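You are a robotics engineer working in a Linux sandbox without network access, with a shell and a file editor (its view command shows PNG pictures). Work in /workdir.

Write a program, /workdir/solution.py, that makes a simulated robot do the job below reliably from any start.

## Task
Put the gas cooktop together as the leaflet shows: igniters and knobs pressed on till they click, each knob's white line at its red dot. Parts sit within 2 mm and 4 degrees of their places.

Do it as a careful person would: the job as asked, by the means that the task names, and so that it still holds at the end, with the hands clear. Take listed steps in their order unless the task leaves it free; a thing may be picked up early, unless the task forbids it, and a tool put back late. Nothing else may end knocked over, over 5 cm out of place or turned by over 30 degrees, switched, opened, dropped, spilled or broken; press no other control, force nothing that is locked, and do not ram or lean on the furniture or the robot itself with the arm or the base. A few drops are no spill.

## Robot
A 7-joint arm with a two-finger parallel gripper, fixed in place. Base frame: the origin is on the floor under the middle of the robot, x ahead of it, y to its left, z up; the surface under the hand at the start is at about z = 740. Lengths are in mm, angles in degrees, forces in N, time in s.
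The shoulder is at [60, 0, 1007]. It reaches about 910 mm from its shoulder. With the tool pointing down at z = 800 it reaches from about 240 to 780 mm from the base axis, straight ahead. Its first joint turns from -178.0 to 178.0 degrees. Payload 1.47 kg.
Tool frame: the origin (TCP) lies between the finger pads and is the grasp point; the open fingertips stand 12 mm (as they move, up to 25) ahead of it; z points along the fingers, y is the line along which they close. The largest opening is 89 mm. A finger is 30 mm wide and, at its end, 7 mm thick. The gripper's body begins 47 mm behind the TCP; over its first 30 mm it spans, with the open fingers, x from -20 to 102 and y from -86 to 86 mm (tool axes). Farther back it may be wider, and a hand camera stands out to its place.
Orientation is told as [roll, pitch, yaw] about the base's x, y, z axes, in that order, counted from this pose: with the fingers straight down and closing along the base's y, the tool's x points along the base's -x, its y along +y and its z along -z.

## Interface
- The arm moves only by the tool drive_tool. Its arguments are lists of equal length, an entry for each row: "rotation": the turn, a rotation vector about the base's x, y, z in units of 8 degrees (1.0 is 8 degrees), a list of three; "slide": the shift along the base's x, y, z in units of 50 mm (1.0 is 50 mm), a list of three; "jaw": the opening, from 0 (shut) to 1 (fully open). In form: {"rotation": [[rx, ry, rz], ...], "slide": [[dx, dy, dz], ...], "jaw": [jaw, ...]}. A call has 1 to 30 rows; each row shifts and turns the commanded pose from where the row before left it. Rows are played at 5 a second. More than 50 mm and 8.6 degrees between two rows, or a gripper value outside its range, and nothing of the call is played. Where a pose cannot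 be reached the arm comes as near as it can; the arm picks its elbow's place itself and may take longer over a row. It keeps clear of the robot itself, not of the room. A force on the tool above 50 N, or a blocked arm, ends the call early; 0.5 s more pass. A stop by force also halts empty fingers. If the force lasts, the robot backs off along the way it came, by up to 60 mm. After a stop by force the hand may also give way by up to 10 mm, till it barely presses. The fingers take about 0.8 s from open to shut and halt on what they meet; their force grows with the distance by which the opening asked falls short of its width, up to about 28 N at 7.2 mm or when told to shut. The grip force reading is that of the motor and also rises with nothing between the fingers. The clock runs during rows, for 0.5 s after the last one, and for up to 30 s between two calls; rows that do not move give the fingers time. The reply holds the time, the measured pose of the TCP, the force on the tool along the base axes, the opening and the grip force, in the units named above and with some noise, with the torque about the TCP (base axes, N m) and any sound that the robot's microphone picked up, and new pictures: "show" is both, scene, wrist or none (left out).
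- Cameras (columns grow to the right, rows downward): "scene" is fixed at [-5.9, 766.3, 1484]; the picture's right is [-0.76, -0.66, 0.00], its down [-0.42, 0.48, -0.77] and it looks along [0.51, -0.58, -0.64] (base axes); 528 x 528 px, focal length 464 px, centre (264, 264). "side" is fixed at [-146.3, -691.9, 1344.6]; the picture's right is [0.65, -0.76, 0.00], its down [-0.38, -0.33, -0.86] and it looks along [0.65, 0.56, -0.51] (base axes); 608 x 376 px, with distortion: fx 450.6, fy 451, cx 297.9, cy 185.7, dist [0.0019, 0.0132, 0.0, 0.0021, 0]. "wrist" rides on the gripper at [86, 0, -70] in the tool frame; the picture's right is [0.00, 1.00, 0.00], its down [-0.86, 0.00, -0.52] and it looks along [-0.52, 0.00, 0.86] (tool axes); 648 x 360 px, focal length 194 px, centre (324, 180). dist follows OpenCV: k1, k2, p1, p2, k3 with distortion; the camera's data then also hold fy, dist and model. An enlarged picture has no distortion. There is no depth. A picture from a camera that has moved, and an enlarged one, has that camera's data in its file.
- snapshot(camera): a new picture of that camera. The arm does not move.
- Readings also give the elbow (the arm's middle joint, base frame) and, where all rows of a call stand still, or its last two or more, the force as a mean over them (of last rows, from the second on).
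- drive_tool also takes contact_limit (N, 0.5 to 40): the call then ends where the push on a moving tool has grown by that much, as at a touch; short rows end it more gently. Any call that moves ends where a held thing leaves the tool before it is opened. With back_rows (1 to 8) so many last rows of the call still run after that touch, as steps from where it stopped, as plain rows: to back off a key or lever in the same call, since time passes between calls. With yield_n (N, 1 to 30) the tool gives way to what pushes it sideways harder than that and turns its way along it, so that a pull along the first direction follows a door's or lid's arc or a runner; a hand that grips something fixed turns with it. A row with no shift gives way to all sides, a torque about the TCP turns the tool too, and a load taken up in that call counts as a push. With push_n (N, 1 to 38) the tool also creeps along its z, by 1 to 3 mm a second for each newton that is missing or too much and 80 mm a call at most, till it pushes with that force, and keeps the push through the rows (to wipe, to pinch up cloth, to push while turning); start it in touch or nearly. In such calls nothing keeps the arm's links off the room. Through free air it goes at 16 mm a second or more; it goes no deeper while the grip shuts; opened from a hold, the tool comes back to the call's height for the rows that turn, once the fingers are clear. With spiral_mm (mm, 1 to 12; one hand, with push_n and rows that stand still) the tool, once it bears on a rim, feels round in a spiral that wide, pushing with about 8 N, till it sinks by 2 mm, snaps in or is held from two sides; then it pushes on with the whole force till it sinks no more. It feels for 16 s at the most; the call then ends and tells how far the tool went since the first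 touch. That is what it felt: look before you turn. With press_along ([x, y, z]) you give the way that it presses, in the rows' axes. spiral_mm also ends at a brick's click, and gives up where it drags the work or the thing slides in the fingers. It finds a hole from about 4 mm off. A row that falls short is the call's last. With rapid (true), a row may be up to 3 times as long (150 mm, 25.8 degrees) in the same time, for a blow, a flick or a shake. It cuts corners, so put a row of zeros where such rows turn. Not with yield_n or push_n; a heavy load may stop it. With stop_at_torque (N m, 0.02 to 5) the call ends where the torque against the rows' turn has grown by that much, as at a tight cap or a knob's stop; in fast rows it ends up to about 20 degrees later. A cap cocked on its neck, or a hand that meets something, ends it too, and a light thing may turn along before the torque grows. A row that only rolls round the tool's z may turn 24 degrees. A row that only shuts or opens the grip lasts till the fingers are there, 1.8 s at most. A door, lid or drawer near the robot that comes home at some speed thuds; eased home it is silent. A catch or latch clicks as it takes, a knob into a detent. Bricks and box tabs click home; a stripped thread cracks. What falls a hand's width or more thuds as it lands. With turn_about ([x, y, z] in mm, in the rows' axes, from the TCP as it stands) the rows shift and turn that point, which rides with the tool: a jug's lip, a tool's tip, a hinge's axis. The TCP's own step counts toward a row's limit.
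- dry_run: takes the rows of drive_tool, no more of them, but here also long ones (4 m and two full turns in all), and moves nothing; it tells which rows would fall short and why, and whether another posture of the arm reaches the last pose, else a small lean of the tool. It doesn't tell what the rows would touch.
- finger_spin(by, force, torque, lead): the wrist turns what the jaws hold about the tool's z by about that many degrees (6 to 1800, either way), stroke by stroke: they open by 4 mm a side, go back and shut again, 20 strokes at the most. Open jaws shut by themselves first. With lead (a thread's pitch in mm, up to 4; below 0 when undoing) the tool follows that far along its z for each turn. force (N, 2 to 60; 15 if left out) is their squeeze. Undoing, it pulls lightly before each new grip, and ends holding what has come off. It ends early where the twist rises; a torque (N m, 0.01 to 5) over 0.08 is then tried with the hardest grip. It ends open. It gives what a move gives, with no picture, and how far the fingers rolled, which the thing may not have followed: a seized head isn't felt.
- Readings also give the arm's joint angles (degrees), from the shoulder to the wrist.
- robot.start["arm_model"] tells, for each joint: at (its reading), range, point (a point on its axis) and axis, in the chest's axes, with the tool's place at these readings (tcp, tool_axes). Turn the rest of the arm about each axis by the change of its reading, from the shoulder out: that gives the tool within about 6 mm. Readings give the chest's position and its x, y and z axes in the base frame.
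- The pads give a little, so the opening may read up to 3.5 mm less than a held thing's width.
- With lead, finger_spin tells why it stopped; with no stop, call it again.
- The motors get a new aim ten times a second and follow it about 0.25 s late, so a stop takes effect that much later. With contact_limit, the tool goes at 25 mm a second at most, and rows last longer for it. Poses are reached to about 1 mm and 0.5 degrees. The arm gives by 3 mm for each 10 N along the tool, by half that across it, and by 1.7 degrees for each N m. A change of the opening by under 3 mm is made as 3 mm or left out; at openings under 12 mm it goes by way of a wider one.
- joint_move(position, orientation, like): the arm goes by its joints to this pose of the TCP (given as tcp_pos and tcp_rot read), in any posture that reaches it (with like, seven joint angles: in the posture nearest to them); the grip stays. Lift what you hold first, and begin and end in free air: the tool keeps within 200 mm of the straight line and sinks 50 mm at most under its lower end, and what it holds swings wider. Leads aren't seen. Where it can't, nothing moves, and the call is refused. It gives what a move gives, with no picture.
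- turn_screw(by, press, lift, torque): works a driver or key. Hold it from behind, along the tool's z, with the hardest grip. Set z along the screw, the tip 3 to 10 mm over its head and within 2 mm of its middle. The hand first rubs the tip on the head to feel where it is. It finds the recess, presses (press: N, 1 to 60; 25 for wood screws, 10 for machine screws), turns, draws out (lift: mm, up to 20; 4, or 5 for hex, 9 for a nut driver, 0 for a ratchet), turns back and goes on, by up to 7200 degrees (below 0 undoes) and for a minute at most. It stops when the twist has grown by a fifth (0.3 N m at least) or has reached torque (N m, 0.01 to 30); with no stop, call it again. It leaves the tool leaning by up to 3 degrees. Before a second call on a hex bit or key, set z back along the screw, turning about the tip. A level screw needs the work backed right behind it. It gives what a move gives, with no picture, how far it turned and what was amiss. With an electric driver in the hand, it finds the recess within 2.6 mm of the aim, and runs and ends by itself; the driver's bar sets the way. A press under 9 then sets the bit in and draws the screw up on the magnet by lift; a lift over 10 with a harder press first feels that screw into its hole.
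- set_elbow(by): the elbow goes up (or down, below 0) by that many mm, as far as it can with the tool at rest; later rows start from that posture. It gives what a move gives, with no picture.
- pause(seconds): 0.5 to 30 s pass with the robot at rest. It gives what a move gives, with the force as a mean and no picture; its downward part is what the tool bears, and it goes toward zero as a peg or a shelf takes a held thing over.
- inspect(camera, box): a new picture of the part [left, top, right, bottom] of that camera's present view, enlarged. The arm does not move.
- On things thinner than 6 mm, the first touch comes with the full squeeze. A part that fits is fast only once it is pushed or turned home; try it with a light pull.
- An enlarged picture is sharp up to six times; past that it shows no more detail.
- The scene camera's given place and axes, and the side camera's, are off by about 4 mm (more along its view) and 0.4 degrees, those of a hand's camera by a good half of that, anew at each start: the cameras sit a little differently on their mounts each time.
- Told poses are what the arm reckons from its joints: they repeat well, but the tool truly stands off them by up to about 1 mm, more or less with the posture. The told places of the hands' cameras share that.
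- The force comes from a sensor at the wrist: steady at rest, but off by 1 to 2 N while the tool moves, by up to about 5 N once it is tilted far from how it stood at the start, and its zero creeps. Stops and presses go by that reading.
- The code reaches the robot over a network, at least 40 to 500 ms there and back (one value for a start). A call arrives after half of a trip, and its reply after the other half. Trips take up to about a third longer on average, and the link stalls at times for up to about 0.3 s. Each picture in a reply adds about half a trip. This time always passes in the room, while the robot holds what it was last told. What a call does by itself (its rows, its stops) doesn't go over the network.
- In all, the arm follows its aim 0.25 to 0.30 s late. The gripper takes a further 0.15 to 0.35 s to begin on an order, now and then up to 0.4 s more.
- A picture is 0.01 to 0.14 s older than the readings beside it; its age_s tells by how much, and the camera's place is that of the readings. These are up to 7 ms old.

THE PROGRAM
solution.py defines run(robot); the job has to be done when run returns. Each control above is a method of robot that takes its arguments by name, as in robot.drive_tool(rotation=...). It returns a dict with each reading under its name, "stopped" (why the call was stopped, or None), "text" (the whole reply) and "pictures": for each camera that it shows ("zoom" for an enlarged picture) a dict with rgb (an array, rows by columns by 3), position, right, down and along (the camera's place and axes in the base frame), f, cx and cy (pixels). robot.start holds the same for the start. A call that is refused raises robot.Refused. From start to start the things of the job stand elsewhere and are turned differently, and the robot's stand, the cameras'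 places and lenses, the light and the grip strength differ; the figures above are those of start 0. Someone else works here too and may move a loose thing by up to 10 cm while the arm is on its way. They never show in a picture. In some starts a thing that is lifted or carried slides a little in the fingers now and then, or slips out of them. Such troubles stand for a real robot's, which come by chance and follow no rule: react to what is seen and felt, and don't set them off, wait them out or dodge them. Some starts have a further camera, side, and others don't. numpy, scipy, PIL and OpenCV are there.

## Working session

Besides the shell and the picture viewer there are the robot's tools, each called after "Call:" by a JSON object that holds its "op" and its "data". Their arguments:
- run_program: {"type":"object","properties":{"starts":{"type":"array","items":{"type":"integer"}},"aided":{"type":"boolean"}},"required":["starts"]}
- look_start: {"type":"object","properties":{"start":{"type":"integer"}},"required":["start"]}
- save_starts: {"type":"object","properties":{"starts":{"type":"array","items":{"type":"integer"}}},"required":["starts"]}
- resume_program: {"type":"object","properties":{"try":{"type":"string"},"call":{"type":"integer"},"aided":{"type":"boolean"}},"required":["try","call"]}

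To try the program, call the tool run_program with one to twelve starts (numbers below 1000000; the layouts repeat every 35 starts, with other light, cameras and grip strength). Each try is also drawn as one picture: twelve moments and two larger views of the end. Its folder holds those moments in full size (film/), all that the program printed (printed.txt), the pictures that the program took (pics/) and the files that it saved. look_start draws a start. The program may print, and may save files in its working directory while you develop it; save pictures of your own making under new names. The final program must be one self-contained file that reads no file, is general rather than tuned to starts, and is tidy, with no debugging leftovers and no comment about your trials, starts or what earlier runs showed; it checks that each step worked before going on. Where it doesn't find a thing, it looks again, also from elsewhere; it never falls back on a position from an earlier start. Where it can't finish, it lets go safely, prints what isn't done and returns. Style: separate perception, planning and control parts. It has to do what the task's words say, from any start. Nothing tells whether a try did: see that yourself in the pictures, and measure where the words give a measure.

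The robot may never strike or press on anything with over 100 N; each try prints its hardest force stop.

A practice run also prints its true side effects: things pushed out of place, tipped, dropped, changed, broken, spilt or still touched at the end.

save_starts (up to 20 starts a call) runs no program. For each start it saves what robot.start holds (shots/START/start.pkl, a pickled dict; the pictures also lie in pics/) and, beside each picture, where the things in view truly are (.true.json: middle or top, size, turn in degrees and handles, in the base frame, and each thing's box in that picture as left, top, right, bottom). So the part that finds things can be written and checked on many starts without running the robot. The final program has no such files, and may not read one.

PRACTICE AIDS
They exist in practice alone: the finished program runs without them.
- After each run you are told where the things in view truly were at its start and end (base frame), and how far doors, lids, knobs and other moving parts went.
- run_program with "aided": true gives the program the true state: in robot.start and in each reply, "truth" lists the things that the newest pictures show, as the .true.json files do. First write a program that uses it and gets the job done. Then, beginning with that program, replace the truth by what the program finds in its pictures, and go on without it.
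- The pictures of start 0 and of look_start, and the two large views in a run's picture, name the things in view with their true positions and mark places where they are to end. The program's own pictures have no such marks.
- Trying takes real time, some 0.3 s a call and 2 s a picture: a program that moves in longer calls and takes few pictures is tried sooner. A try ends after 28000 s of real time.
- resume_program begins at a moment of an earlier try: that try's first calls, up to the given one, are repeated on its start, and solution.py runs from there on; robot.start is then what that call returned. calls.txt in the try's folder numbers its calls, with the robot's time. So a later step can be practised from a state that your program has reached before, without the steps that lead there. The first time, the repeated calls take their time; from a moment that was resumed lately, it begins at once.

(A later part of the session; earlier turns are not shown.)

```bash
cd /workdir && ls && wc -l src/*.py && cat src/72_job.py
```

```text
build.sh
dev
pics
runs
shots
solution.py
src
start0
   104 src/10_geometry.py
   202 src/20_solids.py
   175 src/30_catalogue.py
   123 src/40_view.py
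    55 src/42_fit.py
   126 src/44_cooktop.py
   276 src/46_parts.py
   166 src/48_world.py
    59 src/50_kinematics.py
   366 src/52_planning.py
   203 src/60_arm.py
   247 src/70_looking.py
   427 src/72_job.py
  2529 total
# ----------------------------------------------------------------------------
# Control: handling the parts
# ----------------------------------------------------------------------------

class Handler(Scout):
    """Takes parts, carries them, sets them down and presses them home."""

    MOST_TIP = 10.0
    HARDEST_PUSH = 47.0
    CERAMIC_HOLD = 21.0     # a harder push makes the pads slide down an igniter

    def __init__(self, arm, world):
        super().__init__(arm, world)
        self.planner = Planner(arm.kinematics, world)

    def come_over(self, handling):
        self.arm.jaw = max(handling.opening, 14)
        self.travel(shifted(handling.tool, 55 * handling.back))

    def approach(self, thing, handling):
        """Come near a loose part and look once more. Gives the tool's pose for the grip."""
        self.come_over(handling)
        thing.frame, screens = handling.start, self.world.screens(thing)
        view = self.zoom_on(thing)
        if share_seen(view, *thing.body, screens) > 0.5:
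            seen = fit_resting([view], thing.kind, thing.frame, screens, turn_known=True)
            #DBG say('  again',round(seen.match,2),np.round(change_between(thing.frame,seen.frame)[[0,1,5]],1))
            if seen.match > 0.65 * thing.match:
                thing.frame = seen.frame
            elif self.first_doubt("loose"):
                self.lose(thing)
                raise Setback("it no longer shows where it lay")
        return thing.frame @ handling.grip.tool

    def close_on(self, thing, handling, tool):
        """Go down to a part and shut the fingers on it. Tells whether they hold it."""
        arm, kind, width, back = self.arm, thing.kind, handling.grip.width, handling.back
        arm.jaw = handling.opening
        arm.glide(shifted(tool, 32 * back))
        met = arm.touch(shifted(tool, 5 * back), 3, 2) or arm.touch(shifted(tool, -3 * thing.lies * back))
        #DBG say('  down',met,np.round(change_between(tool,arm.tool)[:3],1))
        if met and (arm.tool - tool)[:3, 3] @ back > 2.5:
            return False
        if kind.soft:
            return arm.pinch(width)
        arm.set_jaw(0)
        #DBG say('  shut',arm.opening,arm.squeeze)
        return (6 if thing.lies else width - 4) < arm.opening < width + 2

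    def back_off(self, handling):
        """Open the fingers and leave the way they came."""
        self.arm.relax()
        self.arm.set_jaw(handling.opening)
        self.arm.glide(shifted(self.arm.aim, 55 * handling.back))

    def take(self, thing, handling):
        """Grip a loose part as planned, and bring it out into the open."""
        arm, grip = self.arm, handling.grip
        #DBG say(' take',thing.kind.name,np.round(apply(inverse(self.world.cooktop),thing.middle)),f'm {thing.match:.2f} cost {handling.cost:.1f} open {handling.opening:.0f} w {grip.width:.0f} at',np.round(grip.tool[:3,3]),'lean',round(180-lean_of(handling.tool)),'roll',round(self.kinematics.roll(handling.tool)),round(self.kinematics.roll(handling.goal@grip.tool)))
        tool = self.approach(thing, handling)
        if not self.close_on(thing, handling, tool):
            self.back_off(handling)
            self.planner.shunned.append(tool)
            self.lose(thing)
            raise Setback("the fingers did not get hold of it")
        self.world.loose.remove(thing)
        self.load = Thing(thing.kind, held_frame(thing, grip, arm.tool, arm.opening))
        arm.least_opening = 4 if thing.lies else arm.opening - 4
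        way = self.planner.way_out(arm.aim, self.skin, handling.back)
        if not way and not thing.lies and lean_of(thing.frame) > 4:
            way = [shifted(arm.aim, 20 * unit(thing.frame[:3, 2] + UP))]
        arm.follow(paced([arm.aim, *way], 5) if way else [])
        #DBG inject(self)

    def holding_at(self, frame):
        """The tool's pose that has the held part in a frame."""
        if not self.load.kind.period and not is_lying(frame):
            frame = frame @ upright((0, 0, 0), -yaw_of(inverse(self.arm.aim @ self.load.frame) @ frame))
        return frame @ inverse(self.load.frame)

    def let_go(self):
        arm = self.arm
        thing = Thing(self.load.kind, arm.tool @ self.load.frame)
        self.load, arm.least_opening = None, 0.0
        arm.relax()
        arm.set_jaw(max(arm.opening + 7, 15))
        arm.rise(55)
        return thing

    def set_down(self):
        """Lower the held part onto a free place. One that dangles lands on its low end and pivots between the pads."""
        arm, world, kind = self.arm, self.world, self.load.kind
        held = Thing(kind, arm.aim @ self.load.frame)
        dangles = kind.swing and lean_of(held.frame) > self.MOST_TIP
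        stages = levelling(self.load.frame, arm.aim, arm.opening) if dangles else [self.load.frame]
        places = self.planner.parking_places(held)
        place = self.planner.setting(Thing(kind, stages[-1]), arm.opening, places) if places else None
        if place is None:
            spot = places[0][:3, 3] if places else apply(world.cooktop, FREE_SPOTS[1])
            place = pose(spot, (arm.aim @ stages[-1])[:3, :3])
            hand = apply(inverse(stages[-1]), hand_shape(round(arm.opening)).skin)
            place[2, 3] += world.floor_under(spot) - apply(place, np.r_[kind.shape.skin, hand])[:, 2].min()
        tool = place @ inverse(stages[-1])
        low_end = kind.shape.skin[apply(tool @ stages[0], kind.shape.skin)[:, 2].argmin()]
        way = [shifted(tool, apply(place, low_end) - apply(tool @ stage, low_end) - UP) for stage in stages]
        self.travel(shifted(way[0], (13 + kind.swing) * UP))
        arm.touch(shifted(arm.aim, -(20 + kind.swing) * UP))
        #DBG say('  landed',np.round(change_between(way[0],arm.tool)[:3],1))
        if dangles:
            arm.play(paced([arm.aim, *way[1:]], 3), contact_limit=20)
            #DBG say('  flat',np.round(change_between(way[-1],arm.tool)[:3],1),arm.force); arm.look()
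            self.load.frame = stages[-1]

    def park(self):
        """Set the held part down in a free place. Gives it, if it is then seen to lie there."""
        arm, world, kind = self.arm, self.world, self.load.kind
        self.set_down()
        thing = self.let_go()
        if world.floor_under(thing.middle) > world.bench:
            self.refit([arm.look()])
        seen = world.levelled([self.zoom_on(thing)], Thing(kind, thing.frame, 0.0))
        #DBG say('  parked',round(seen.match,2),np.round(change_between(thing.frame,seen.frame)[:3],1))
        if seen.match < 0.72:
            self.lose(thing)
            return None
        world.loose.append(seen)
        return seen

    def lower(self, goal):
        """Aim the held part at its place and lower it till it rests. Gives the tool's height at which it is seated."""
        arm, kind = self.arm, self.load.kind
        seated = self.holding_at(self.world.cooktop @ goal)
        gap, level = kind.entry - kind.seat, seated[2, 3]
        arm.follow(paced([arm.aim, shifted(seated, (gap + 7) * UP), shifted(seated, (gap + 2.5) * UP)], 3))
        arm.weigh()
        lag = (arm.aim - arm.tool)[:3, 3] * [1, 1, 0]
        if np.linalg.norm(lag) > 0.7:
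            arm.follow([shifted(arm.aim, (lag - UP) / 2)])
        radii = [1.8, 2.6, 3.6]
        while True:
            met = arm.touch(shifted(arm.aim, (level - kind.sag - 7 - arm.aim[2, 3]) * UP), 4, 1)
            #DBG say('  put',met,np.round(change_between(seated,arm.tool)[:3],1))
            if not met and (beneath := [*self.world.stack(goal[:3, 3]).values()]):
                self.lose(beneath[-1])
                raise Setback(f"the {beneath[-1].kind.name} is no longer there to bear it")
            if arm.tool[2, 3] < level + kind.slack or not radii:
                return level
            while radii and not arm.rub(radii.pop(0)):
                pass

    def poise(self, goal, hover):
        """Hold the part level a little over its place, with both freshly seen."""
        arm, world, load = self.arm, self.world, self.load
        for height in (hover + load.kind.swing, *[hover] * 4):
            self.travel(shifted(world.cooktop @ goal @ inverse(load.frame), height * UP))
            steady = self.sight_load()
            if not steady and (lean_of(arm.tool @ load.frame) > self.MOST_TIP
                               or self.planner.setting(load, arm.opening, [world.cooktop @ goal]) is None):
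                raise Setback("it has slid too far in the fingers")
            if steady and height == hover and self.sight_cooktop():
                return
        raise Setback("it cannot be lined up with its place")

    def put(self, goal):
        """Set the held part into its place, given in the cooktop's frame, and press it home if it clicks."""
        arm, kind = self.arm, self.load.kind
        hover = kind.entry - kind.seat + 7
        for _ in range(3):
            self.poise(goal, hover)
            arm.sounds = ""
            level = self.lower(goal)
            seated = arm.tool[2, 3] < level + kind.slack
            if seated and kind.clicks:
                arm.press(self.HARDEST_PUSH, arm.tool[2, 3] - level + 5)
                #DBG say('  pressed',round(arm.tool[2,3]-level,1),np.round(arm.push),arm.sounds)
            if arm.clicked if kind.clicks else seated:
                return
            arm.glide(shifted(arm.aim, (level + hover - arm.aim[2, 3]) * UP), 5)
        self.planner.shunned.append(arm.aim)
        raise Setback("it does not go into its place")

    def nudge(self, thing, frame, change, grips):
        """Grip a part that stands in a frame, and shift or turn it without lifting it. Tells whether it was gripped."""
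        handling = self.planner.reaching(thing, frame, grips)
        #DBG say(' nudge',thing.kind.name,np.round(change,1),handling and (round(handling.cost,1),handling.opening,round(180-lean_of(handling.tool))))
        if handling is None:
            return False
        self.come_over(handling)
        if gripped := self.close_on(thing, handling, handling.tool):
            frames = [moved(frame, share * change) for share in np.linspace(0, 1, 13)]
            self.arm.play(paced([step @ inverse(frame) @ handling.tool for step in frames], 5))
        self.back_off(handling)
        return gripped

    def press_again(self, thing):
        """Press a fitted part that may have come unclicked. If the fingers do not find it, it counts as lost."""
        arm = self.arm
        if handling := self.planner.reaching(thing, thing.frame, upright_grips(thing.kind, exact=True)):
            self.come_over(handling)
            if self.close_on(thing, handling, handling.tool):
                arm.sounds = ""
                arm.weigh()
                arm.press(self.CERAMIC_HOLD if thing.kind is IGNITER else self.HARDEST_PUSH - 5, 3)
                #DBG say('  repressed',thing.kind.name,round(arm.tool[2,3]-handling.tool[2,3],1),np.round(arm.push),arm.sounds)
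            else:
                self.lose(thing)
            self.back_off(handling)

    def roll_base(self, base, angle):
        """Turn a fitted burner base, which is too wide to grip, by drawing the shut fingers along its rim."""
        arm, centre = self.arm, base.frame[:3, 3]
        handling = self.planner.reaching(base, base.frame, rim_touches(base.kind))
        #DBG say(' roll',base.kind.name,angle,handling and round(handling.cost,1))
        if handling is None:
            return
        tool, arm.jaw = handling.tool, 0.0
        inward = unit((centre - tool[:3, 3]) * [1, 1, 0])
        self.travel(shifted(tool, 55 * UP))
        arm.set_jaw(0)
        if arm.touch(shifted(tool, -4 * UP), 3, 1.5) and arm.tool[2, 3] < tool[2, 3] + 1.5:
            arm.follow([pose(arm.tool[:3, 3] + 0.8 * UP, tool[:3, :3])])
            if arm.touch(shifted(arm.aim, 9 * inward)):
                arm.follow([shifted(arm.aim, inward)])
                pivot = apply(inverse(arm.aim), centre)
                arm.follow([moved(arm.aim, np.r_[0, 0, 0, step * UP], pivot) for step in ticks(0, angle, 0.6)])
                #DBG say('  rolled',np.round(change_between(tool,arm.tool),1),arm.force)
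            arm.follow([shifted(arm.aim, -5 * inward)])
        arm.rise(55)

    def recover(self):
        """Get the hand up into free air, and note where a part that has left it may lie."""
        arm = self.arm
        with contextlib.suppress(Slipped):
            if arm.tool[2, 3] < self.world.cooktop[2, 3] + 90:
                arm.rise(45)
            arm.straighten()
        if self.load and arm.holds:
            #DBG say('  still held',arm.opening,arm.squeeze)
            arm.least_opening = arm.least_opening or max(arm.opening - 4, 1)
        elif self.load and not arm.least_opening:
            #DBG say('  fell at',np.round(apply(inverse(self.world.cooktop),apply(arm.slip @ self.load.frame,(0,0,0)))),arm.sounds[-12:])
            self.lose(Thing(self.load.kind, arm.slip @ self.load.frame))
            self.load = None

    def stand_clear(self):
        """Set down what is still held, and take the hand away."""
        cooktop = self.world.cooktop
        for _ in range(3):
            try:
                if self.load:
                    self.park()
                self.travel(pose(apply(cooktop, (-120, 0, 220)), hand_down(yaw_of(cooktop))))
                return
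            except Setback:
                self.recover()


# ----------------------------------------------------------------------------
# The job
# ----------------------------------------------------------------------------

STEPS = ([(IGNITER, at) for at in SOCKETS.values()]
         + [(parts[size], at) for parts in (BASES, CROWNS, CAPS) for size, at in BURNERS.items()]
         + [(kind, at) for kind in (SEAL, COLLAR, KNOB) for at in STEMS.values()]
         + [(SUPPORT, at) for at in BURNERS.values()])


class Fitter(Handler):
    """Goes through the leaflet's steps, and looks over the work at the end."""

    MOST_GOES = 10
    MOST_TURN, MOST_SHIFT = 2.2, 1.4

    @property
    def steps_left(self):
        return [(kind, at) for kind, at in STEPS if kind not in self.world.stack(at)]

    def make_room(self, thing):
        """Draw a pan support nearer, or move a neighbour of a hemmed-in part out of the way."""
        if thing.kind is SUPPORT and (shift := self.planner.drawing_near(thing)) is not None:
            if self.nudge(thing, thing.frame, np.r_[shift, 0, 0, 0], dragging_grips()):
                thing.frame = shifted(thing.frame, shift)
                return
        other = self.planner.in_the_way(thing)
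        other = other and self.revisit(other)
        if handling := other and self.planner.parking(other):
            self.take(other, handling)
            self.park()
        else:
            thing.match /= 2

    def secure(self):
        """A pop tells that some part has come unclicked: press them all again."""
        if self.arm.popped:
            for thing in [thing for thing in self.world.fitted if thing.kind.clicks]:
                self.press_again(thing)
            self.arm.popped = False

    def fit_part(self, kind, goal):
        """One go at finding a part, fitting it and seeing that it sits right."""
        world, planner = self.world, self.planner
        if self.load:
            self.sight_load()
            self.park()
        self.secure()
        thing = self.find(kind)
        if thing.kind is kind and not kind.clicks and is_at(thing, world.cooktop @ goal):
            world.loose.remove(thing)
            world.fitted.append(Thing(kind, world.cooktop @ goal))
            return
        handling = planner.fitting(thing, world.cooktop @ goal)
        if handling is None:
            if not (handling := planner.parking(thing)):
                self.make_room(thing)
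                raise Setback("there was no room to grip it")
            self.take(thing, handling)
            thing = self.park()
            if not (handling := thing and planner.fitting(thing, world.cooktop @ goal)):
                raise Setback("it does not lie as it was laid")
        goal = inverse(world.cooktop) @ handling.goal
        self.take(thing, handling)
        if thing.kind.righted:
            self.travel(handling.goal @ handling.grip.tool)
            self.lose(self.let_go())
            raise Setback("it lay on its face")
        #DBG if kind is KNOB and SKEW: goal = goal @ upright((0,0,0), SKEW.pop())
        self.put(goal)
        self.let_go()
        thing = Thing(kind, world.cooktop @ goal)
        world.fitted.append(thing)
        #DBG if kind.clicks: self.sight_fitted(thing, self.zoom_on(thing))
        if not kind.clicks and not self.sight_fitted(thing, self.zoom_on(thing)):
            self.lose(thing)
            raise Setback("it does not look right")

    def install(self):
        """Work on the first step that is not done, with a new go after each setback, till all are done."""
        goes = collections.Counter()
        while steps := self.steps_left:
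            kind, at = steps[0]
            goes[kind, tuple(at)] += 1
            if goes[kind, tuple(at)] > self.MOST_GOES:
                raise Hopeless(f"the {kind.name} could not be fitted")
            try:
                self.fit_part(kind, pose(at + kind.seat * UP))
                self.doubts.clear()
            except Setback as trouble:
                print(f"{kind.name}: {trouble}")
                #DBG say('SETBACK',kind.name,trouble)
                self.recover()

    def review_burner(self, size):
        """See that a burner's parts are still in their places, and put right a base or cap that has crept."""
        world, stack = self.world, self.world.stack(BURNERS[size])
        base, cap, support = stack[BASES[size]], stack[CAPS[size]], stack[SUPPORT]
        for goes_left in (3, 2, 1, 0):
            view = self.view_from_above(base.frame[:3, 3], 260, 2)
            self.refit([view])
            seen = {thing: self.sight_fitted(thing, view) for thing in (cap, support)}
            if amiss := [thing for thing in seen if seen[thing] is None]:
                for thing in amiss:
                    self.lose(thing)
                return
            askew, aside = base_turn(view, base, world.screens(base)), (seen[cap].middle - cap.middle)[:2]
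            #DBG say('  burner',size,askew,np.round(aside,1))
            if goes_left and abs(askew) >= 2:
                self.roll_base(base, -1.25 * askew)
            elif goes_left and np.linalg.norm(aside) > self.MOST_SHIFT:
                self.nudge(cap, seen[cap].frame, np.r_[-aside, 0, 0, 0, 0], upright_grips(cap.kind, exact=True))
            else:
                return

    def review_knob(self, knob):
        """See that a knob's line points at its dot, and turn it there if it does not."""
        for _ in range(3):
            seen = self.sight_fitted(knob, self.view_from_above(knob.middle, 200, 3))
            askew = seen and wrap(yaw_of(seen.frame) - yaw_of(knob.frame))
            if not seen or abs(askew) < self.MOST_TURN:
                return
            self.nudge(knob, seen.frame, np.r_[0, 0, 0, -askew * UP], upright_grips(KNOB, exact=True))

    def assemble(self):
        """Fit the parts in the leaflet's order, and go back to those that a last look finds amiss."""
        for _ in range(4):
            try:
                if not self.world.loose and not self.world.fitted:
                    self.survey()
                self.install()
                self.secure()
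                for size in BURNERS:
                    self.review_burner(size)
                for knob in [thing for thing in self.world.fitted if thing.kind is KNOB]:
                    self.review_knob(knob)
                if not self.steps_left and not self.arm.popped:
                    return
            except Setback as trouble:
                print(f"looking around: {trouble}")
                #DBG say('SETBACK looking',trouble)
                self.recover()
        raise Hopeless("the last look still finds something amiss")


def explore(arm):
    """The world with the cooktop in it, or None if that cannot be found."""
    for _ in range(3):
        try:
            return World(measure_cooktop(arm, locate_cooktop(arm)))
        except Setback as trouble:
            print(f"cooktop: {trouble}")
            arm.rise(100)
    return None


def run(robot):
    arm = Arm(robot)
    world = explore(arm)
    if world is None:
        print("Nothing is fitted: the cooktop was not found.")
        return
    fitter = Fitter(arm, world)
    try:
        fitter.assemble()
        print("The cooktop is put together.")
    except Hopeless as trouble:
        print(f"Stopped: {trouble}. Not fitted: {', '.join(kind.name for kind, _ in fitter.steps_left) or 'none'}.")
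    finally:
        fitter.stand_clear()
```

```bash
cd /workdir && cat src/48_world.py src/52_planning.py
```

```text
# ----------------------------------------------------------------------------
# Perception: what stands where
# ----------------------------------------------------------------------------

class World:
    """The cooktop, the parts that are fitted to it, and the loose things."""

    def __init__(self, cooktop):
        self.cooktop, self.bench = cooktop, cooktop[2, 3] - COOKTOP_HEIGHT
        self.leaflet = cooktop
        self.fitted, self.loose = [], []

    def move_cooktop(self, frame):
        for thing in self.fitted:
            thing.frame = frame @ inverse(self.cooktop) @ thing.frame
        self.cooktop = frame

    def bodies(self, without=None):
        fixed = [(LEAFLET, self.leaflet), (PLATE, self.cooktop), (FITTINGS, self.cooktop)]
        return fixed + [thing.body for thing in self.fitted + self.loose if thing is not without]

    def screens(self, thing):
        """The bodies that may hide some of a thing."""
        near = [other.body for other in self.fitted + self.loose if other is not thing and thing.gap_to(other) < 30]
        return [(PLATE, self.cooktop), (FITTINGS, self.cooktop)] + near

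    def gaps(self, points, without=None):
        """How far each point is from the nearest other thing, up to 10 mm."""
        gaps = [shape.distance(apply(inverse(frame), points), 10.0) for shape, frame in self.bodies(without)]
        return np.min(gaps, 0)

    def beyond_plate(self, points):
        """How far points lie outside the plate's outline, seen from above."""
        return (np.abs(apply(inverse(self.cooktop), points))[..., :2] - PLATE_HALF).max(-1)

    def away_from_plate(self, point):
        """The way out from under the nearest edge of the plate, the leaflet's side apart."""
        x, y, _ = apply(inverse(self.cooktop), point)
        way = (-1, 0, 0) if -x - PLATE_HALF[0] > abs(y) - PLATE_HALF[1] else (0, np.sign(y), 0)
        return self.cooktop[:3, :3] @ way

    def floor_under(self, point):
        on_plate = self.beyond_plate(point) < 0 and point[2] > self.cooktop[2, 3] - 10
        return self.cooktop[2, 3] if on_plate else self.bench

    def bench_in_sight(self, view, points):
        """Where neither the cooktop nor the leaflet comes between the camera and the bench."""
        local = apply(inverse(self.leaflet), points)
        at_plate_height = view.on_plane(view.project(points + 8 * UP), self.cooktop[2, 3])
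        covered = (self.beyond_plate(points) < -OVERHANG) | (self.beyond_plate(at_plate_height) < -5)
        behind_leaflet = (local[..., 0] > 140) & (np.abs(local[..., 1]) < 235)
        return ~(covered | behind_leaflet | (local[..., 0] < -BENCH_FRONT))

    def stack(self, at):
        """The parts that are fitted at a place of the cooktop, by their kinds, from the bottom up."""
        things = [thing for thing in self.fitted if flat_distance(thing.middle, apply(self.cooktop, at)) < 10]
        return {thing.kind: thing for thing in sorted(things, key=lambda thing: thing.frame[2, 3])}

    def missing(self, kind):
        return kind.count - sum(thing.kind is kind for thing in self.fitted)

    def sightings(self, view, kind, floor, allowed):
        plate = [(PLATE, self.cooktop)]
        frames = [frame for frame in guesses(view, kind, floor, allowed) if colour_fit([view], kind, frame)]
        things = [fit_resting([view], kind, frame, plate) for frame in frames]
        seen = [share_seen(view, *thing.body, plate) for thing in things]
        return [Thing(kind, thing.frame, thing.match * min(1, share + 0.2))
                for thing, share in zip(things, seen) if thing.believable and share > 0.4]

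    def on_bench(self, view, kind):
        return self.sightings(view, kind, self.bench, functools.partial(self.bench_in_sight, view))

    def on_plate(self, view, kind):
        return self.sightings(view, kind, self.cooktop[2, 3], lambda points: self.beyond_plate(points) < 0)

    def update(self, views):
        """Bring the loose things on the bench in line with the pictures."""
        plate = [(PLATE, self.cooktop)]
        found = []
        for thing in self.loose:
            showing = [view for view in views if share_seen(view, *thing.body, plate) > 0.9]
            if self.floor_under(thing.middle) > self.bench or not showing:
                found.append(thing)
            elif not thing.stands:
                again = fit_resting(showing[:1], thing.kind, thing.frame, plate, turn_known=True)
                found += [again] if again.believable else []
        for view, kind in itertools.product(views, filter(self.missing, KINDS)):
            found += self.on_bench(view, kind)
        holders = sorted((thing for thing in found if thing.kind is HOLDER), key=lambda thing: -thing.match)
        if not holders:
            holders = [thing for thing in self.loose if thing.kind is HOLDER]
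        found = [thing for thing in found if thing.kind is not HOLDER] + holders[:1]
        if holders and self.missing(IGNITER):
            found += [thing for view in views for thing in igniters_in_holder(view, holders[0])]
        self.loose = []
        for thing in sorted(found, key=lambda thing: -thing.evidence):
            if not any(thing.overlaps(other) for other in self.loose):
                self.loose.append(thing)

    def could_rest(self, thing):
        """Whether a thing is borne on all sides of its middle, lies inside no other, and is not known already."""
        points = apply(thing.frame, thing.kind.shape.skin)
        if thing.stands:
            points = points[thing.kind.shape.skin[:, 2] > PLUG_LENGTH]
        gaps = np.minimum(self.gaps(points), points[:, 2] - self.bench)
        borne = all(((points[gaps < 4] - thing.middle) @ towards(side) > 1).any() for side in range(0, 360, 20))
        return borne and (gaps < -2.5).mean() < 0.05 and not any(map(thing.is_same, self.fitted + self.loose))

    def levelled(self, views, thing):
        """The thing as lying flat on its floor, unless it fits clearly better as it is."""
        kind, middle = thing.kind, thing.middle
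        base = np.r_[middle[:2], self.floor_under(middle)]
        if thing.lies:
            ceramic = apply(thing.frame, CERAMIC_MIDDLE * UP)
            frame = lying(np.r_[ceramic[:2], base[2] + 4.5], heading(-thing.frame[:3, 2]))
        else:
            frame = upright(thing.frame[:3, 3] if thing.stands else base, yaw_of(thing.frame))
        flat = fit_resting(views, kind, frame, self.screens(thing), turn_known=True)
        return flat if flat.match > thing.match - 0.04 else thing

    def stray_guesses(self, views, kind, point):
        """The likeliest frames of a part that may have come to rest on other things."""
        outline, middle, frames = Wire(kind.rings) if kind.rings else kind.shape, kind.shape.middle, []
        for pair, floor in itertools.product((views, views[::-1]), self.bench + np.array([4, 22, 44, 60])):
            if kind.rings:
                rough = tilted_guesses(pair[0], kind, np.r_[point[:2], floor + middle[2]])
            else:
                rough = guesses(pair[0], kind, floor, lambda places: np.linalg.norm(places - point, axis=-1) < 120)
            rough = [frame for frame in rough if colour_fit(pair[:1], kind, frame)]
            if kind is IGNITER:
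                rough = [fit_lying_igniter(pair[:1], frame) for frame in rough[:4]]
            frames += [triangulate(pair, outline, middle, frame) for frame in rough]
        distinct = []
        for frame in sorted(frames, key=lambda f: -edge_match(views, outline, f)):
            if all(np.linalg.norm(apply(frame, middle) - apply(other, middle)) > 3
                   or frame[:3, 2] @ other[:3, 2] < 0.995 for other in distinct):
                distinct.append(frame)
        return distinct[:10]

    def find_stray(self, views, kind, point, likely):
        """A part that is not yet known and lies near a point, either way up, from two views; or None."""
        thing = self.fit_stray(views, kind, point, likely)
        other = kind in OVERTURNED and self.fit_stray(views, OVERTURNED[kind], point, likely)
        return other if other and other.match > max(0.66, thing.match - 0.08 if thing else 0) else thing

    def fit_stray(self, views, kind, point, likely):
        """The best fit of a kind near a point, on a floor, on other things or in a likely frame; or None."""

        def best_of(frames, turn_known):
            things = [fit_aslant(views, kind, frame, self.screens(Thing(kind, frame)), turn_known) for frame in frames]
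            #DBG say('   stray',[(np.round(apply(inverse(self.cooktop),t.middle)).tolist(),round(lean_of(t.frame)),round(t.match,2),bool(self.could_rest(t))) for t in sorted(things,key=lambda t:-t.match)[:3]])
            things = [thing for thing in things if self.could_rest(thing)
                      and (thing.believable if kind is IGNITER else thing.match > 0.5 + lean_of(thing.frame) / 250)]
            return max(things, key=lambda thing: thing.match, default=None)

        flat = [thing.frame for view in views for thing in self.on_bench(view, kind) + self.on_plate(view, kind)]
        if kind is IGNITER:
            holders = [thing for thing in self.loose if thing.kind is HOLDER]
            flat += [thing.frame for holder in holders for thing in igniters_in_holder(views[0], holder)]
        found = [best_of([likely, *flat], True)]
        if found[0] is None or found[0].match < 0.75:
            found.append(best_of(self.stray_guesses(views, kind, point), False))
        thing = max(filter(None, found), key=lambda thing: thing.match, default=None)
        return thing and self.levelled(views, thing)


@dataclass
class Grip:
    """A way to hold a part."""

    tool: np.ndarray        # the tool's pose in the part's frame
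    width: float
    cost: float = 0.0


@dataclass
class Handling:
    """A grip, and where the part is taken and put with it."""

    grip: Grip
    opening: float
    start: np.ndarray
    goal: np.ndarray
    cost: float

    @property
    def tool(self):
        return self.start @ self.grip.tool

    @property
    def back(self):
        """The way by which the hand comes in: along its fingers, unless they lie nearly level."""
        return -self.tool[:3, 2] if lean_of(self.tool) > 128 else UP


def fingertips_at(point, rotation, width):
    return pose(point - fingertip(width) * rotation[:, 2], rotation)


def upright_grips(kind, exact):
    """The grips on a part that stands as it is fitted. A knob taken by its skirt may turn, so that is not exact."""
    if kind is SUPPORT:
        return [Grip(fingertips_at([0.15 * lean - 46, 0, kind.grip_level - 0.1 * lean], hand_down(0, lean), 6),
                     6, (lean / 25) ** 2) for lean in (0, 10, 18, 25, 32, 40)]

    def grips(sides, width, level, lowest, cost):
        for side, lean, offset in itertools.product(sides, (0, 10, 20), (0, -4, 4, -8, 8, -12)):
            height = max(level, lowest + PAD_HALF_WIDTH * math.sin(math.radians(lean)))
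            yield Grip(fingertips_at(offset * towards(side) + height * UP, hand_down(side, lean), width), width,
                       cost + (lean / 9) ** 2 + (offset / 5) ** 2)

    every_side = np.arange(0, 360, 7.5)
    if kind is KNOB:
        by_skirt = [] if exact else grips(every_side, 38, 3, 1.5, 3)
        return [*grips((0, 180), kind.width, kind.grip_level, 15, 0), *by_skirt]
    lowest = 5.5 if kind in BASES.values() else 9 if kind is IGNITER else 1.2
    return list(grips(every_side if kind.period else [0], kind.width, kind.grip_level, lowest, 0))


def dragging_grips():
    """The grips near a pan support's corners, which do to slide it but not to lift it."""
    return [Grip(fingertips_at(np.array([x, 0.25 * lean - 45, 19]), hand_down(90, lean), 6), 6, (lean / 25) ** 2)
            for x in (-76.5, 76.5) for lean in (0, 10, 20, 30, 40)]


def rim_touches(kind):
    """Where the shut fingers stand just outside a burner base's rim, between the arms of its pan support."""
    return [Grip(fingertips_at((kind.rings[0][0] + 10) * towards(side) + UP, hand_down(side + across), 0), 0)
            for side in (45, 135, 225, 315) for across in (-90, 90)]


def lying_grips(edge):
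    """The grips from above on a lying igniter: by its sides, by its ends, or askew, so that the pads turn it.

    `edge` is the heading of the plate's edges, counted from that of the igniter's plug.
    """
    frame, grips = lying(4.5 * UP, 0), []
    skin = apply(frame, IGNITER.shape.skin)
    sides = np.r_[np.arange(0, 360, 90), edge + np.arange(0, 360, 15)]
    for side, along, lean in itertools.product(sides, np.linspace(-13.2, 13.2, 13), (0, 8)):
        across, askew = towards(side + 90), abs(wrap(side, 180))
        low, high = (skin @ across).min(), (skin @ across).max()
        point = along * towards(side) + (low + high) / 2 * across + PAD_HALF_WIDTH * math.sin(math.radians(lean)) * UP
        cost = np.interp(askew, (0, 60, 90), (0, 8, 4)) + (along / 7) ** 2 * (1 + askew / 45) + lean
        grips.append(Grip(inverse(frame) @ fingertips_at(point, hand_down(side, lean), high - low), high - low, cost))
    return grips


def raising_grip():
    """The slanted grip on a lying igniter, with a corner of the pads, that lets a quarter turn stand it up."""
    rotation = hand_down(0, 60)
    corner = np.array([-3.0, 0, 0])
    return Grip(inverse(lying(4.5 * UP, 0)) @ fingertips_at(corner + PAD_HALF_WIDTH * rotation[:, 0], rotation, 9), 9)


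def righting_grip(kind):
    """The slanted grip on a part that lies on its face, and the frame from which it tips over right way up."""
    rotation = hand_down(0, 62)
    grip = Grip(fingertips_at([3.5, 0, 1] + PAD_HALF_WIDTH * rotation[:, 0], rotation, kind.width), kind.width)
    tool = pose((0, 0, 0), hand_down(0, -50))
    tipped = tool @ inverse(grip.tool)
    points = np.r_[apply(tipped, kind.shape.skin), apply(tool, hand_shape(round(kind.width)).skin)]
    return grip, shifted(tipped, np.r_[-apply(tipped, kind.shape.middle)[:2] - [20, 0], 4 - points[:, 2].min()])


def held_frame(thing, grip, tool, opening):
    """A part's frame in that of the tool, once the fingers have centred it and, if it lay askew, turned it."""
    frame, centre = thing.frame, grip.tool[:3, 3] * UP
    if thing.lies:
        centre = CERAMIC_MIDDLE * UP
        if opening < IGNITER.width + 1.5:
            askew = wrap(heading(tool[:3, 1]) + 90 - heading(frame[:3, 2]), 180)
            frame = moved(frame, np.r_[0, 0, 0, askew * UP], centre)
    frame = inverse(tool) @ frame
    return shifted(frame, apply(frame, centre) * [0, -1, 0])


def levelling(frame, tool, opening):
    """The frames in the tool through which a part that hangs aslant pivots between the pads till it is level."""
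    up, axis = tool[2, :3], frame[:3, 2]
    angle = math.degrees(math.atan2(np.cross(axis, up)[1], axis @ up))
    pads = apply(inverse(frame), between_pads(opening))
    return [moved(frame, np.array([0, 0, 0, 0, step, 0]), pads) for step in ticks(0, angle, 5)]


def alike_frames(kind, frame, yaw):
    """All the frames in which an upright part is the same as in this one; a round part's are counted from a yaw."""
    turns = np.arange(0, 360, kind.period) if kind.period else yaw - yaw_of(frame) + np.arange(0, 360, 10)
    return [frame @ upright((0, 0, 0), angle) for angle in turns]


class Planner:
    """Chooses grips and places. It shuns the poses of the tool at which something went wrong."""

    LEAST_ROOM = 0.9
    FINGER_GAPS = (1.6, 2.5, 4, 6)

    def __init__(self, kinematics, world):
        self.kinematics, self.world, self.shunned = kinematics, world, []

    def clearance(self, tool, opening, obstacles, enough):
        """The least distance between the hand and the obstacles. The bench and the plate's top may be touched."""
        skin = apply(tool, hand_shape(round(opening)).skin)
        least = enough if skin[:, 2].min() > self.world.bench - 1 else 0.0
        for shape, back, top in obstacles:
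            low = skin[skin[:, 2] < top + (-1 if shape is PLATE else least)]
            if len(low) and least > self.LEAST_ROOM:
                least = min(least, shape.distance(apply(back, low), least).min())
        return least

    def obstacles(self, frames, without):
        """The bodies near some frames, the nearest first, as (shape, inverse frame, height of the top)."""
        places = np.array([frame[:3, 3] for frame in frames])
        near = []
        for shape, frame in self.world.bodies(without):
            skin = apply(frame, shape.skin)
            distance = np.linalg.norm(skin[::7, None] - np.unique(places.round(), axis=0), axis=-1).min()
            if distance < 200:
                near.append((distance, (shape, inverse(frame), skin[:, 2].max())))
        return [obstacle for _, obstacle in sorted(near, key=lambda found: found[0])]

    def dislike(self, tool):
        changes = [change_between(tool, other) for other in self.shunned]
        return 5 * sum(np.linalg.norm(c[:3]) < 15 and np.linalg.norm(c[3:]) < 25 for c in changes)

    def stand(self, grip, frames, gaps, obstacles):
        """The best of the part's frames for a grip, as (cost, opening, frame); `gaps` are per finger."""
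        kinematics, best = self.kinematics, (np.inf, None, None)
        for frame in sorted(frames, key=lambda f: abs(kinematics.roll(f @ grip.tool))):
            tool = frame @ grip.tool
            roll_cost = (kinematics.roll(tool) / 150) ** 2
            if roll_cost >= best[0]:
                break
            room, opening = self.LEAST_ROOM, None
            for gap in gaps:
                left = self.clearance(tool, grip.width + 2 * gap, obstacles, gap)
                if left <= room:
                    break
                room, opening = left, grip.width + 2 * gap
            cost = roll_cost + self.dislike(tool) + 12 / room - 12 / max(gaps) if opening else np.inf
            if cost < best[0]:
                cost += max(kinematics.strain(tool), kinematics.strain(shifted(tool, 120 * UP)))
            if cost < best[0]:
                best = cost, opening, frame
        return best

    def setting(self, load, opening, frames):
        """The best of some frames in which to set down a part that is already held; or None."""
        return self.stand(Grip(inverse(load.frame), opening), frames, (3,), self.obstacles(frames, None))[2]

    def handling(self, thing, grips, goals):
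        """The easiest way to take a thing and put it in one of the goals, or None."""
        best, least = None, np.inf
        starts = [thing.frame] if thing.lies else alike_frames(thing.kind, thing.frame, yaw_of(self.world.cooktop))
        at_start, at_goal = self.obstacles(starts, thing), self.obstacles(goals, thing)
        for grip in sorted(grips, key=lambda g: g.cost):
            if grip.cost >= least:
                break
            take_cost, opening, start = self.stand(grip, starts, self.FINGER_GAPS, at_start)
            if grip.cost + take_cost >= least:
                continue
            put_cost, _, goal = self.stand(grip, goals, (3,), at_goal)
            if grip.cost + put_cost + take_cost < least:
                least = grip.cost + put_cost + take_cost
                best = Handling(grip, opening, start, goal, least)
        return best

    def reaching(self, thing, frame, grips):
        """The easiest way to grip a thing that stands in a frame and is not to be lifted; or None."""
        frames, handlings = alike_frames(thing.kind, frame, yaw_of(self.world.cooktop)), []
        obstacles = self.obstacles(frames, thing)
        for grip in sorted(grips, key=lambda g: g.cost):
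            if all(grip.cost < handling.cost for handling in handlings):
                cost, opening, start = self.stand(grip, frames, self.FINGER_GAPS[2:], obstacles)
                handlings += [Handling(grip, opening, start, start, grip.cost + cost)] if cost < np.inf else []
        return min(handlings, key=lambda handling: handling.cost, default=None)

    def drawing_near(self, thing):
        """The free slide over the bench that brings a thing nearest to the robot; or None."""
        world, radius = self.world, thing.kind.shape.radius
        skin = apply(thing.frame, thing.kind.shape.skin)
        shifts = [length * towards(yaw_of(world.cooktop) + side)
                  for length in (120, 80, 40) for side in range(100, 261, 20)]
        for shift in sorted(shifts, key=lambda s: flat_distance(thing.middle + s, self.kinematics.shoulder)):
            x, y, _ = apply(inverse(world.cooktop), thing.middle + shift)
            if (x > radius - BENCH_FRONT and abs(y) < BENCH_HALF - radius
                    and all(world.gaps(skin + part, thing).min() > 4 for part in ticks(shift / 8, shift, 15))):
                return shift
        return None

    def fitting(self, thing, goal):
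        """How to bring a part straight to its place, or, if it lies on its face, to where it falls right; or None."""
        if thing.kind.righted:
            grip, tipped = righting_grip(thing.kind)
            places = self.parking_places(thing, 35)
            return self.handling(thing, [grip], [place @ tipped for place in places]) if places else None
        if thing.lies and self.world.floor_under(thing.middle) == self.world.bench:
            return None
        grips = [raising_grip()] if thing.lies else upright_grips(thing.kind, exact=True)
        return self.handling(thing, grips, alike_frames(thing.kind, goal, yaw_of(goal)))

    def parking_places(self, thing, room=12):
        """Frames in which a part may be set down clear of all else: an igniter on the plate, others on the bench."""
        world, reach = self.world, thing.kind.shape.radius + room
        if thing.kind is IGNITER:
            spots, turns = FREE_SPOTS, [lying(4.5 * UP, side) for side in (-90, 90)]
        else:
            xs, ys = ticks(reach + 8 - BENCH_FRONT, 150, 25), ticks(reach - BENCH_HALF, BENCH_HALF - reach, 25)
            spots = [np.array([x, y, -COOKTOP_HEIGHT]) for x in xs for y in ys]
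            spots.sort(key=lambda spot: flat_distance(apply(world.cooktop, spot), thing.middle))
            spots = [spot for spot in spots if flat_distance(apply(world.cooktop, spot), thing.middle) > reach + 58
                     and world.beyond_plate(apply(world.cooktop, spot)) > reach + 13]
            turns = [upright((0, 0, 0), yaw) for yaw in ((-90, 90) if thing.kind is KNOB else range(0, 360, 30))]
        disc = annulus(0, reach, 3)
        free = (spot for spot in spots if world.gaps(apply(world.cooktop, spot + disc), thing).min() > 2.5)
        return [world.cooktop @ shifted(frame, spot) for spot in itertools.islice(free, 1) for frame in turns]

    def parking(self, thing):
        """How to bring a part to a free place, where it can be gripped anew; or None."""
        edge = yaw_of(self.world.cooktop) - heading(-thing.frame[:3, 2])
        grips = lying_grips(edge) if thing.lies else upright_grips(thing.kind, exact=False)
        places = self.parking_places(thing)
        return self.handling(thing, grips, places) if places else None

    def in_the_way(self, thing):
        """The nearest of the loose parts around a thing that can be moved; or None."""
        others = [other for other in self.world.loose
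                  if other is not thing and other.kind is not HOLDER and thing.gap_to(other) < 50]
        return next(filter(self.parking, sorted(others, key=thing.gap_to)), None)

    def way_out(self, tool, skin, back):
        """Poses that bring the points that ride with the tool out from under the plate's edge."""
        world, points = self.world, apply(tool, skin)
        headroom = world.cooktop[2, 3] - PLATE_THICKNESS - points[:, 2]
        under = (world.beyond_plate(points) < 4) & (headroom > 0)
        if not under.any():
            return []
        raised = shifted(tool, np.clip(headroom[under].min() - 3, 1.5, 20) * back)
        depth = 4 - world.beyond_plate(apply(raised, skin[under])).min()
        return [raised, shifted(raised, max(depth, 0) * world.away_from_plate(points[under].mean(0)))]


class Room:
    """The free space: within reach, off the leaflet, and over the low things with a margin."""

    CELL, REACH = 5.0, 1200.0

    def __init__(self, kinematics, world, margin):
        self.kinematics, self.to_leaflet = kinematics, inverse(world.leaflet)
        self.corners = [apply(world.cooktop, (x, y, 0)) for x in (-100, -20) for y in (-370, -250, 0, 250, 370)]
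        self.heights = np.full((round(2 * self.REACH / self.CELL),) * 2, world.bench + 15)
        points = np.concatenate([apply(frame, shape.skin) for shape, frame in world.bodies() if shape is not LEAFLET])
        np.maximum.at(self.heights, self.cells(points), points[:, 2])
        self.heights = ndimage.grey_dilation(self.heights, size=7) + margin

    def cells(self, points):
        return tuple(np.clip((points[:, :2] + self.REACH) / self.CELL, 0, len(self.heights) - 1).astype(int).T)

    def lift(self, tool, skin):
        """How far the tool must rise, or may sink, for the points that ride with it to be over everything."""
        points = apply(tool, skin)
        return float((self.heights[self.cells(points)] - points[:, 2]).max())

    def trouble(self, tool, skin):
        """Zero for a pose that the arm reaches, well clear of the leaflet."""
        joints = self.kinematics.joints(tool)
        stretch = 30 if joints is None else max(0.0, 28 - joints[3])
        return stretch + 3 * (15 - LEAFLET.distance(apply(self.to_leaflet @ tool, skin), 15.0).min())


def paced(poses, step):
    """A line of poses cut into rows that start and end gently."""
    changes = [change_between(a, b) for a, b in zip(poses, poses[1:])]
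    clock = np.cumsum([0] + [max(np.linalg.norm(c[:3]) / step, np.linalg.norm(c[3:]) / 8, 1e-6) for c in changes])
    if clock[-1] < 0.01:
        return []
    pace = np.convolve(np.ones(math.ceil(clock[-1])), np.ones(3))
    rows = []
    for moment in clock[-1] * np.cumsum(pace) / pace.sum():
        i = min(np.searchsorted(clock, moment, "right"), len(changes)) - 1
        rows.append(moved(poses[i], changes[i] * (moment - clock[i]) / (clock[i + 1] - clock[i])))
    return rows


def plan_track(room, start, goal, skin, via, timing):
    """Poses from over the start to over the goal, no higher than the things on the way make it needful.

    The hand turns between the two shares of the way that `timing` gives. Also tells the track's cost.
    """
    kinematics = room.kinematics
    sides = [heading(frame[:3, 1]) + 90 for frame in (start, goal)]
    leans = [hand_down(side).T @ frame[:3, :3] for side, frame in zip(sides, (start, goal))]
    swing = (wrap(kinematics.azimuth(goal[:3, 3]) - kinematics.azimuth(start[:3, 3]))
             + kinematics.roll(goal) - kinematics.roll(start))
    tip = turn_between(*leans)
    stations = np.array([start[:3, 3], *via, goal[:3, 3]])
    lengths = np.cumsum([0] + [flat_distance(a, b) + 1e-3 for a, b in zip(stations, stations[1:])])
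    count = math.ceil(max(lengths[-1] / 12, (abs(swing) + np.linalg.norm(tip)) / 5 / np.ptp(timing))) + 1
    shares = np.linspace(0, 1, count)
    places = np.c_[np.array([np.interp(shares * lengths[-1], lengths, stations[:, i]) for i in (0, 1)]).T,
                   start[2, 3] + shares * (goal[2, 3] - start[2, 3])]
    poses = [pose(place, hand_down(sides[0] + turned * swing) @ turn(turned * tip) @ leans[0])
             for place, turned in zip(places, np.interp(shares, timing, (0, 1)))]
    needed = ndimage.maximum_filter1d([p[2, 3] + room.lift(p, skin) for p in poses], 5)
    heights = np.maximum((needed - 8 * np.abs(np.arange(count) - np.arange(count)[:, None])).max(1), places[:, 2])
    nearest = min(flat_distance(place, kinematics.shoulder) for place in places)
    cost = lengths[-1] + 4 * heights.max() + 20 * max(0, 230 - nearest)
    return [shifted(p, (height - p[2, 3]) * UP) for p, height in zip(poses, heights)], cost


def best_track(room, start, goal, skin):
    """The cheapest track that is free of trouble, or else the one with the least."""
    tried = []
    for timing in ((0, 1), (0.4, 1), (0, 0.5)):
        tracks = [plan_track(room, start, goal, skin, via, timing) for via in [[]] + [[c] for c in room.corners]]
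        for track, _ in sorted(tracks, key=lambda found: found[1]):
            tried.append((sum(room.trouble(p, skin) for p in track[:0:-3]), track))
            if tried[-1][0] == 0:
                return track
    #DBG say('    troubled route',round(min(t[0] for t in tried),1))
    return min(tried, key=lambda found: found[0])[1]


def plan_route(room, start, goal, skin, step):
    """Legs of rows that go up, across and down; `skin` holds the points of the hand and its load."""
    track = best_track(room, start, goal, skin)
    swing = sum(np.linalg.norm(change_between(a, b)[3:]) for a, b in zip(track, track[1:]))
    cuts = np.linspace(0, len(track) - 1, math.ceil(max(len(track) / 35, swing / 70)) + 1).astype(int)
    legs = [paced(track[first:last + 1], step) for first, last in zip(cuts, cuts[1:])]
    return [paced([start, track[0]], step / 2) + legs[0], *legs[1:], paced([track[-1], goal], step / 2)]
```

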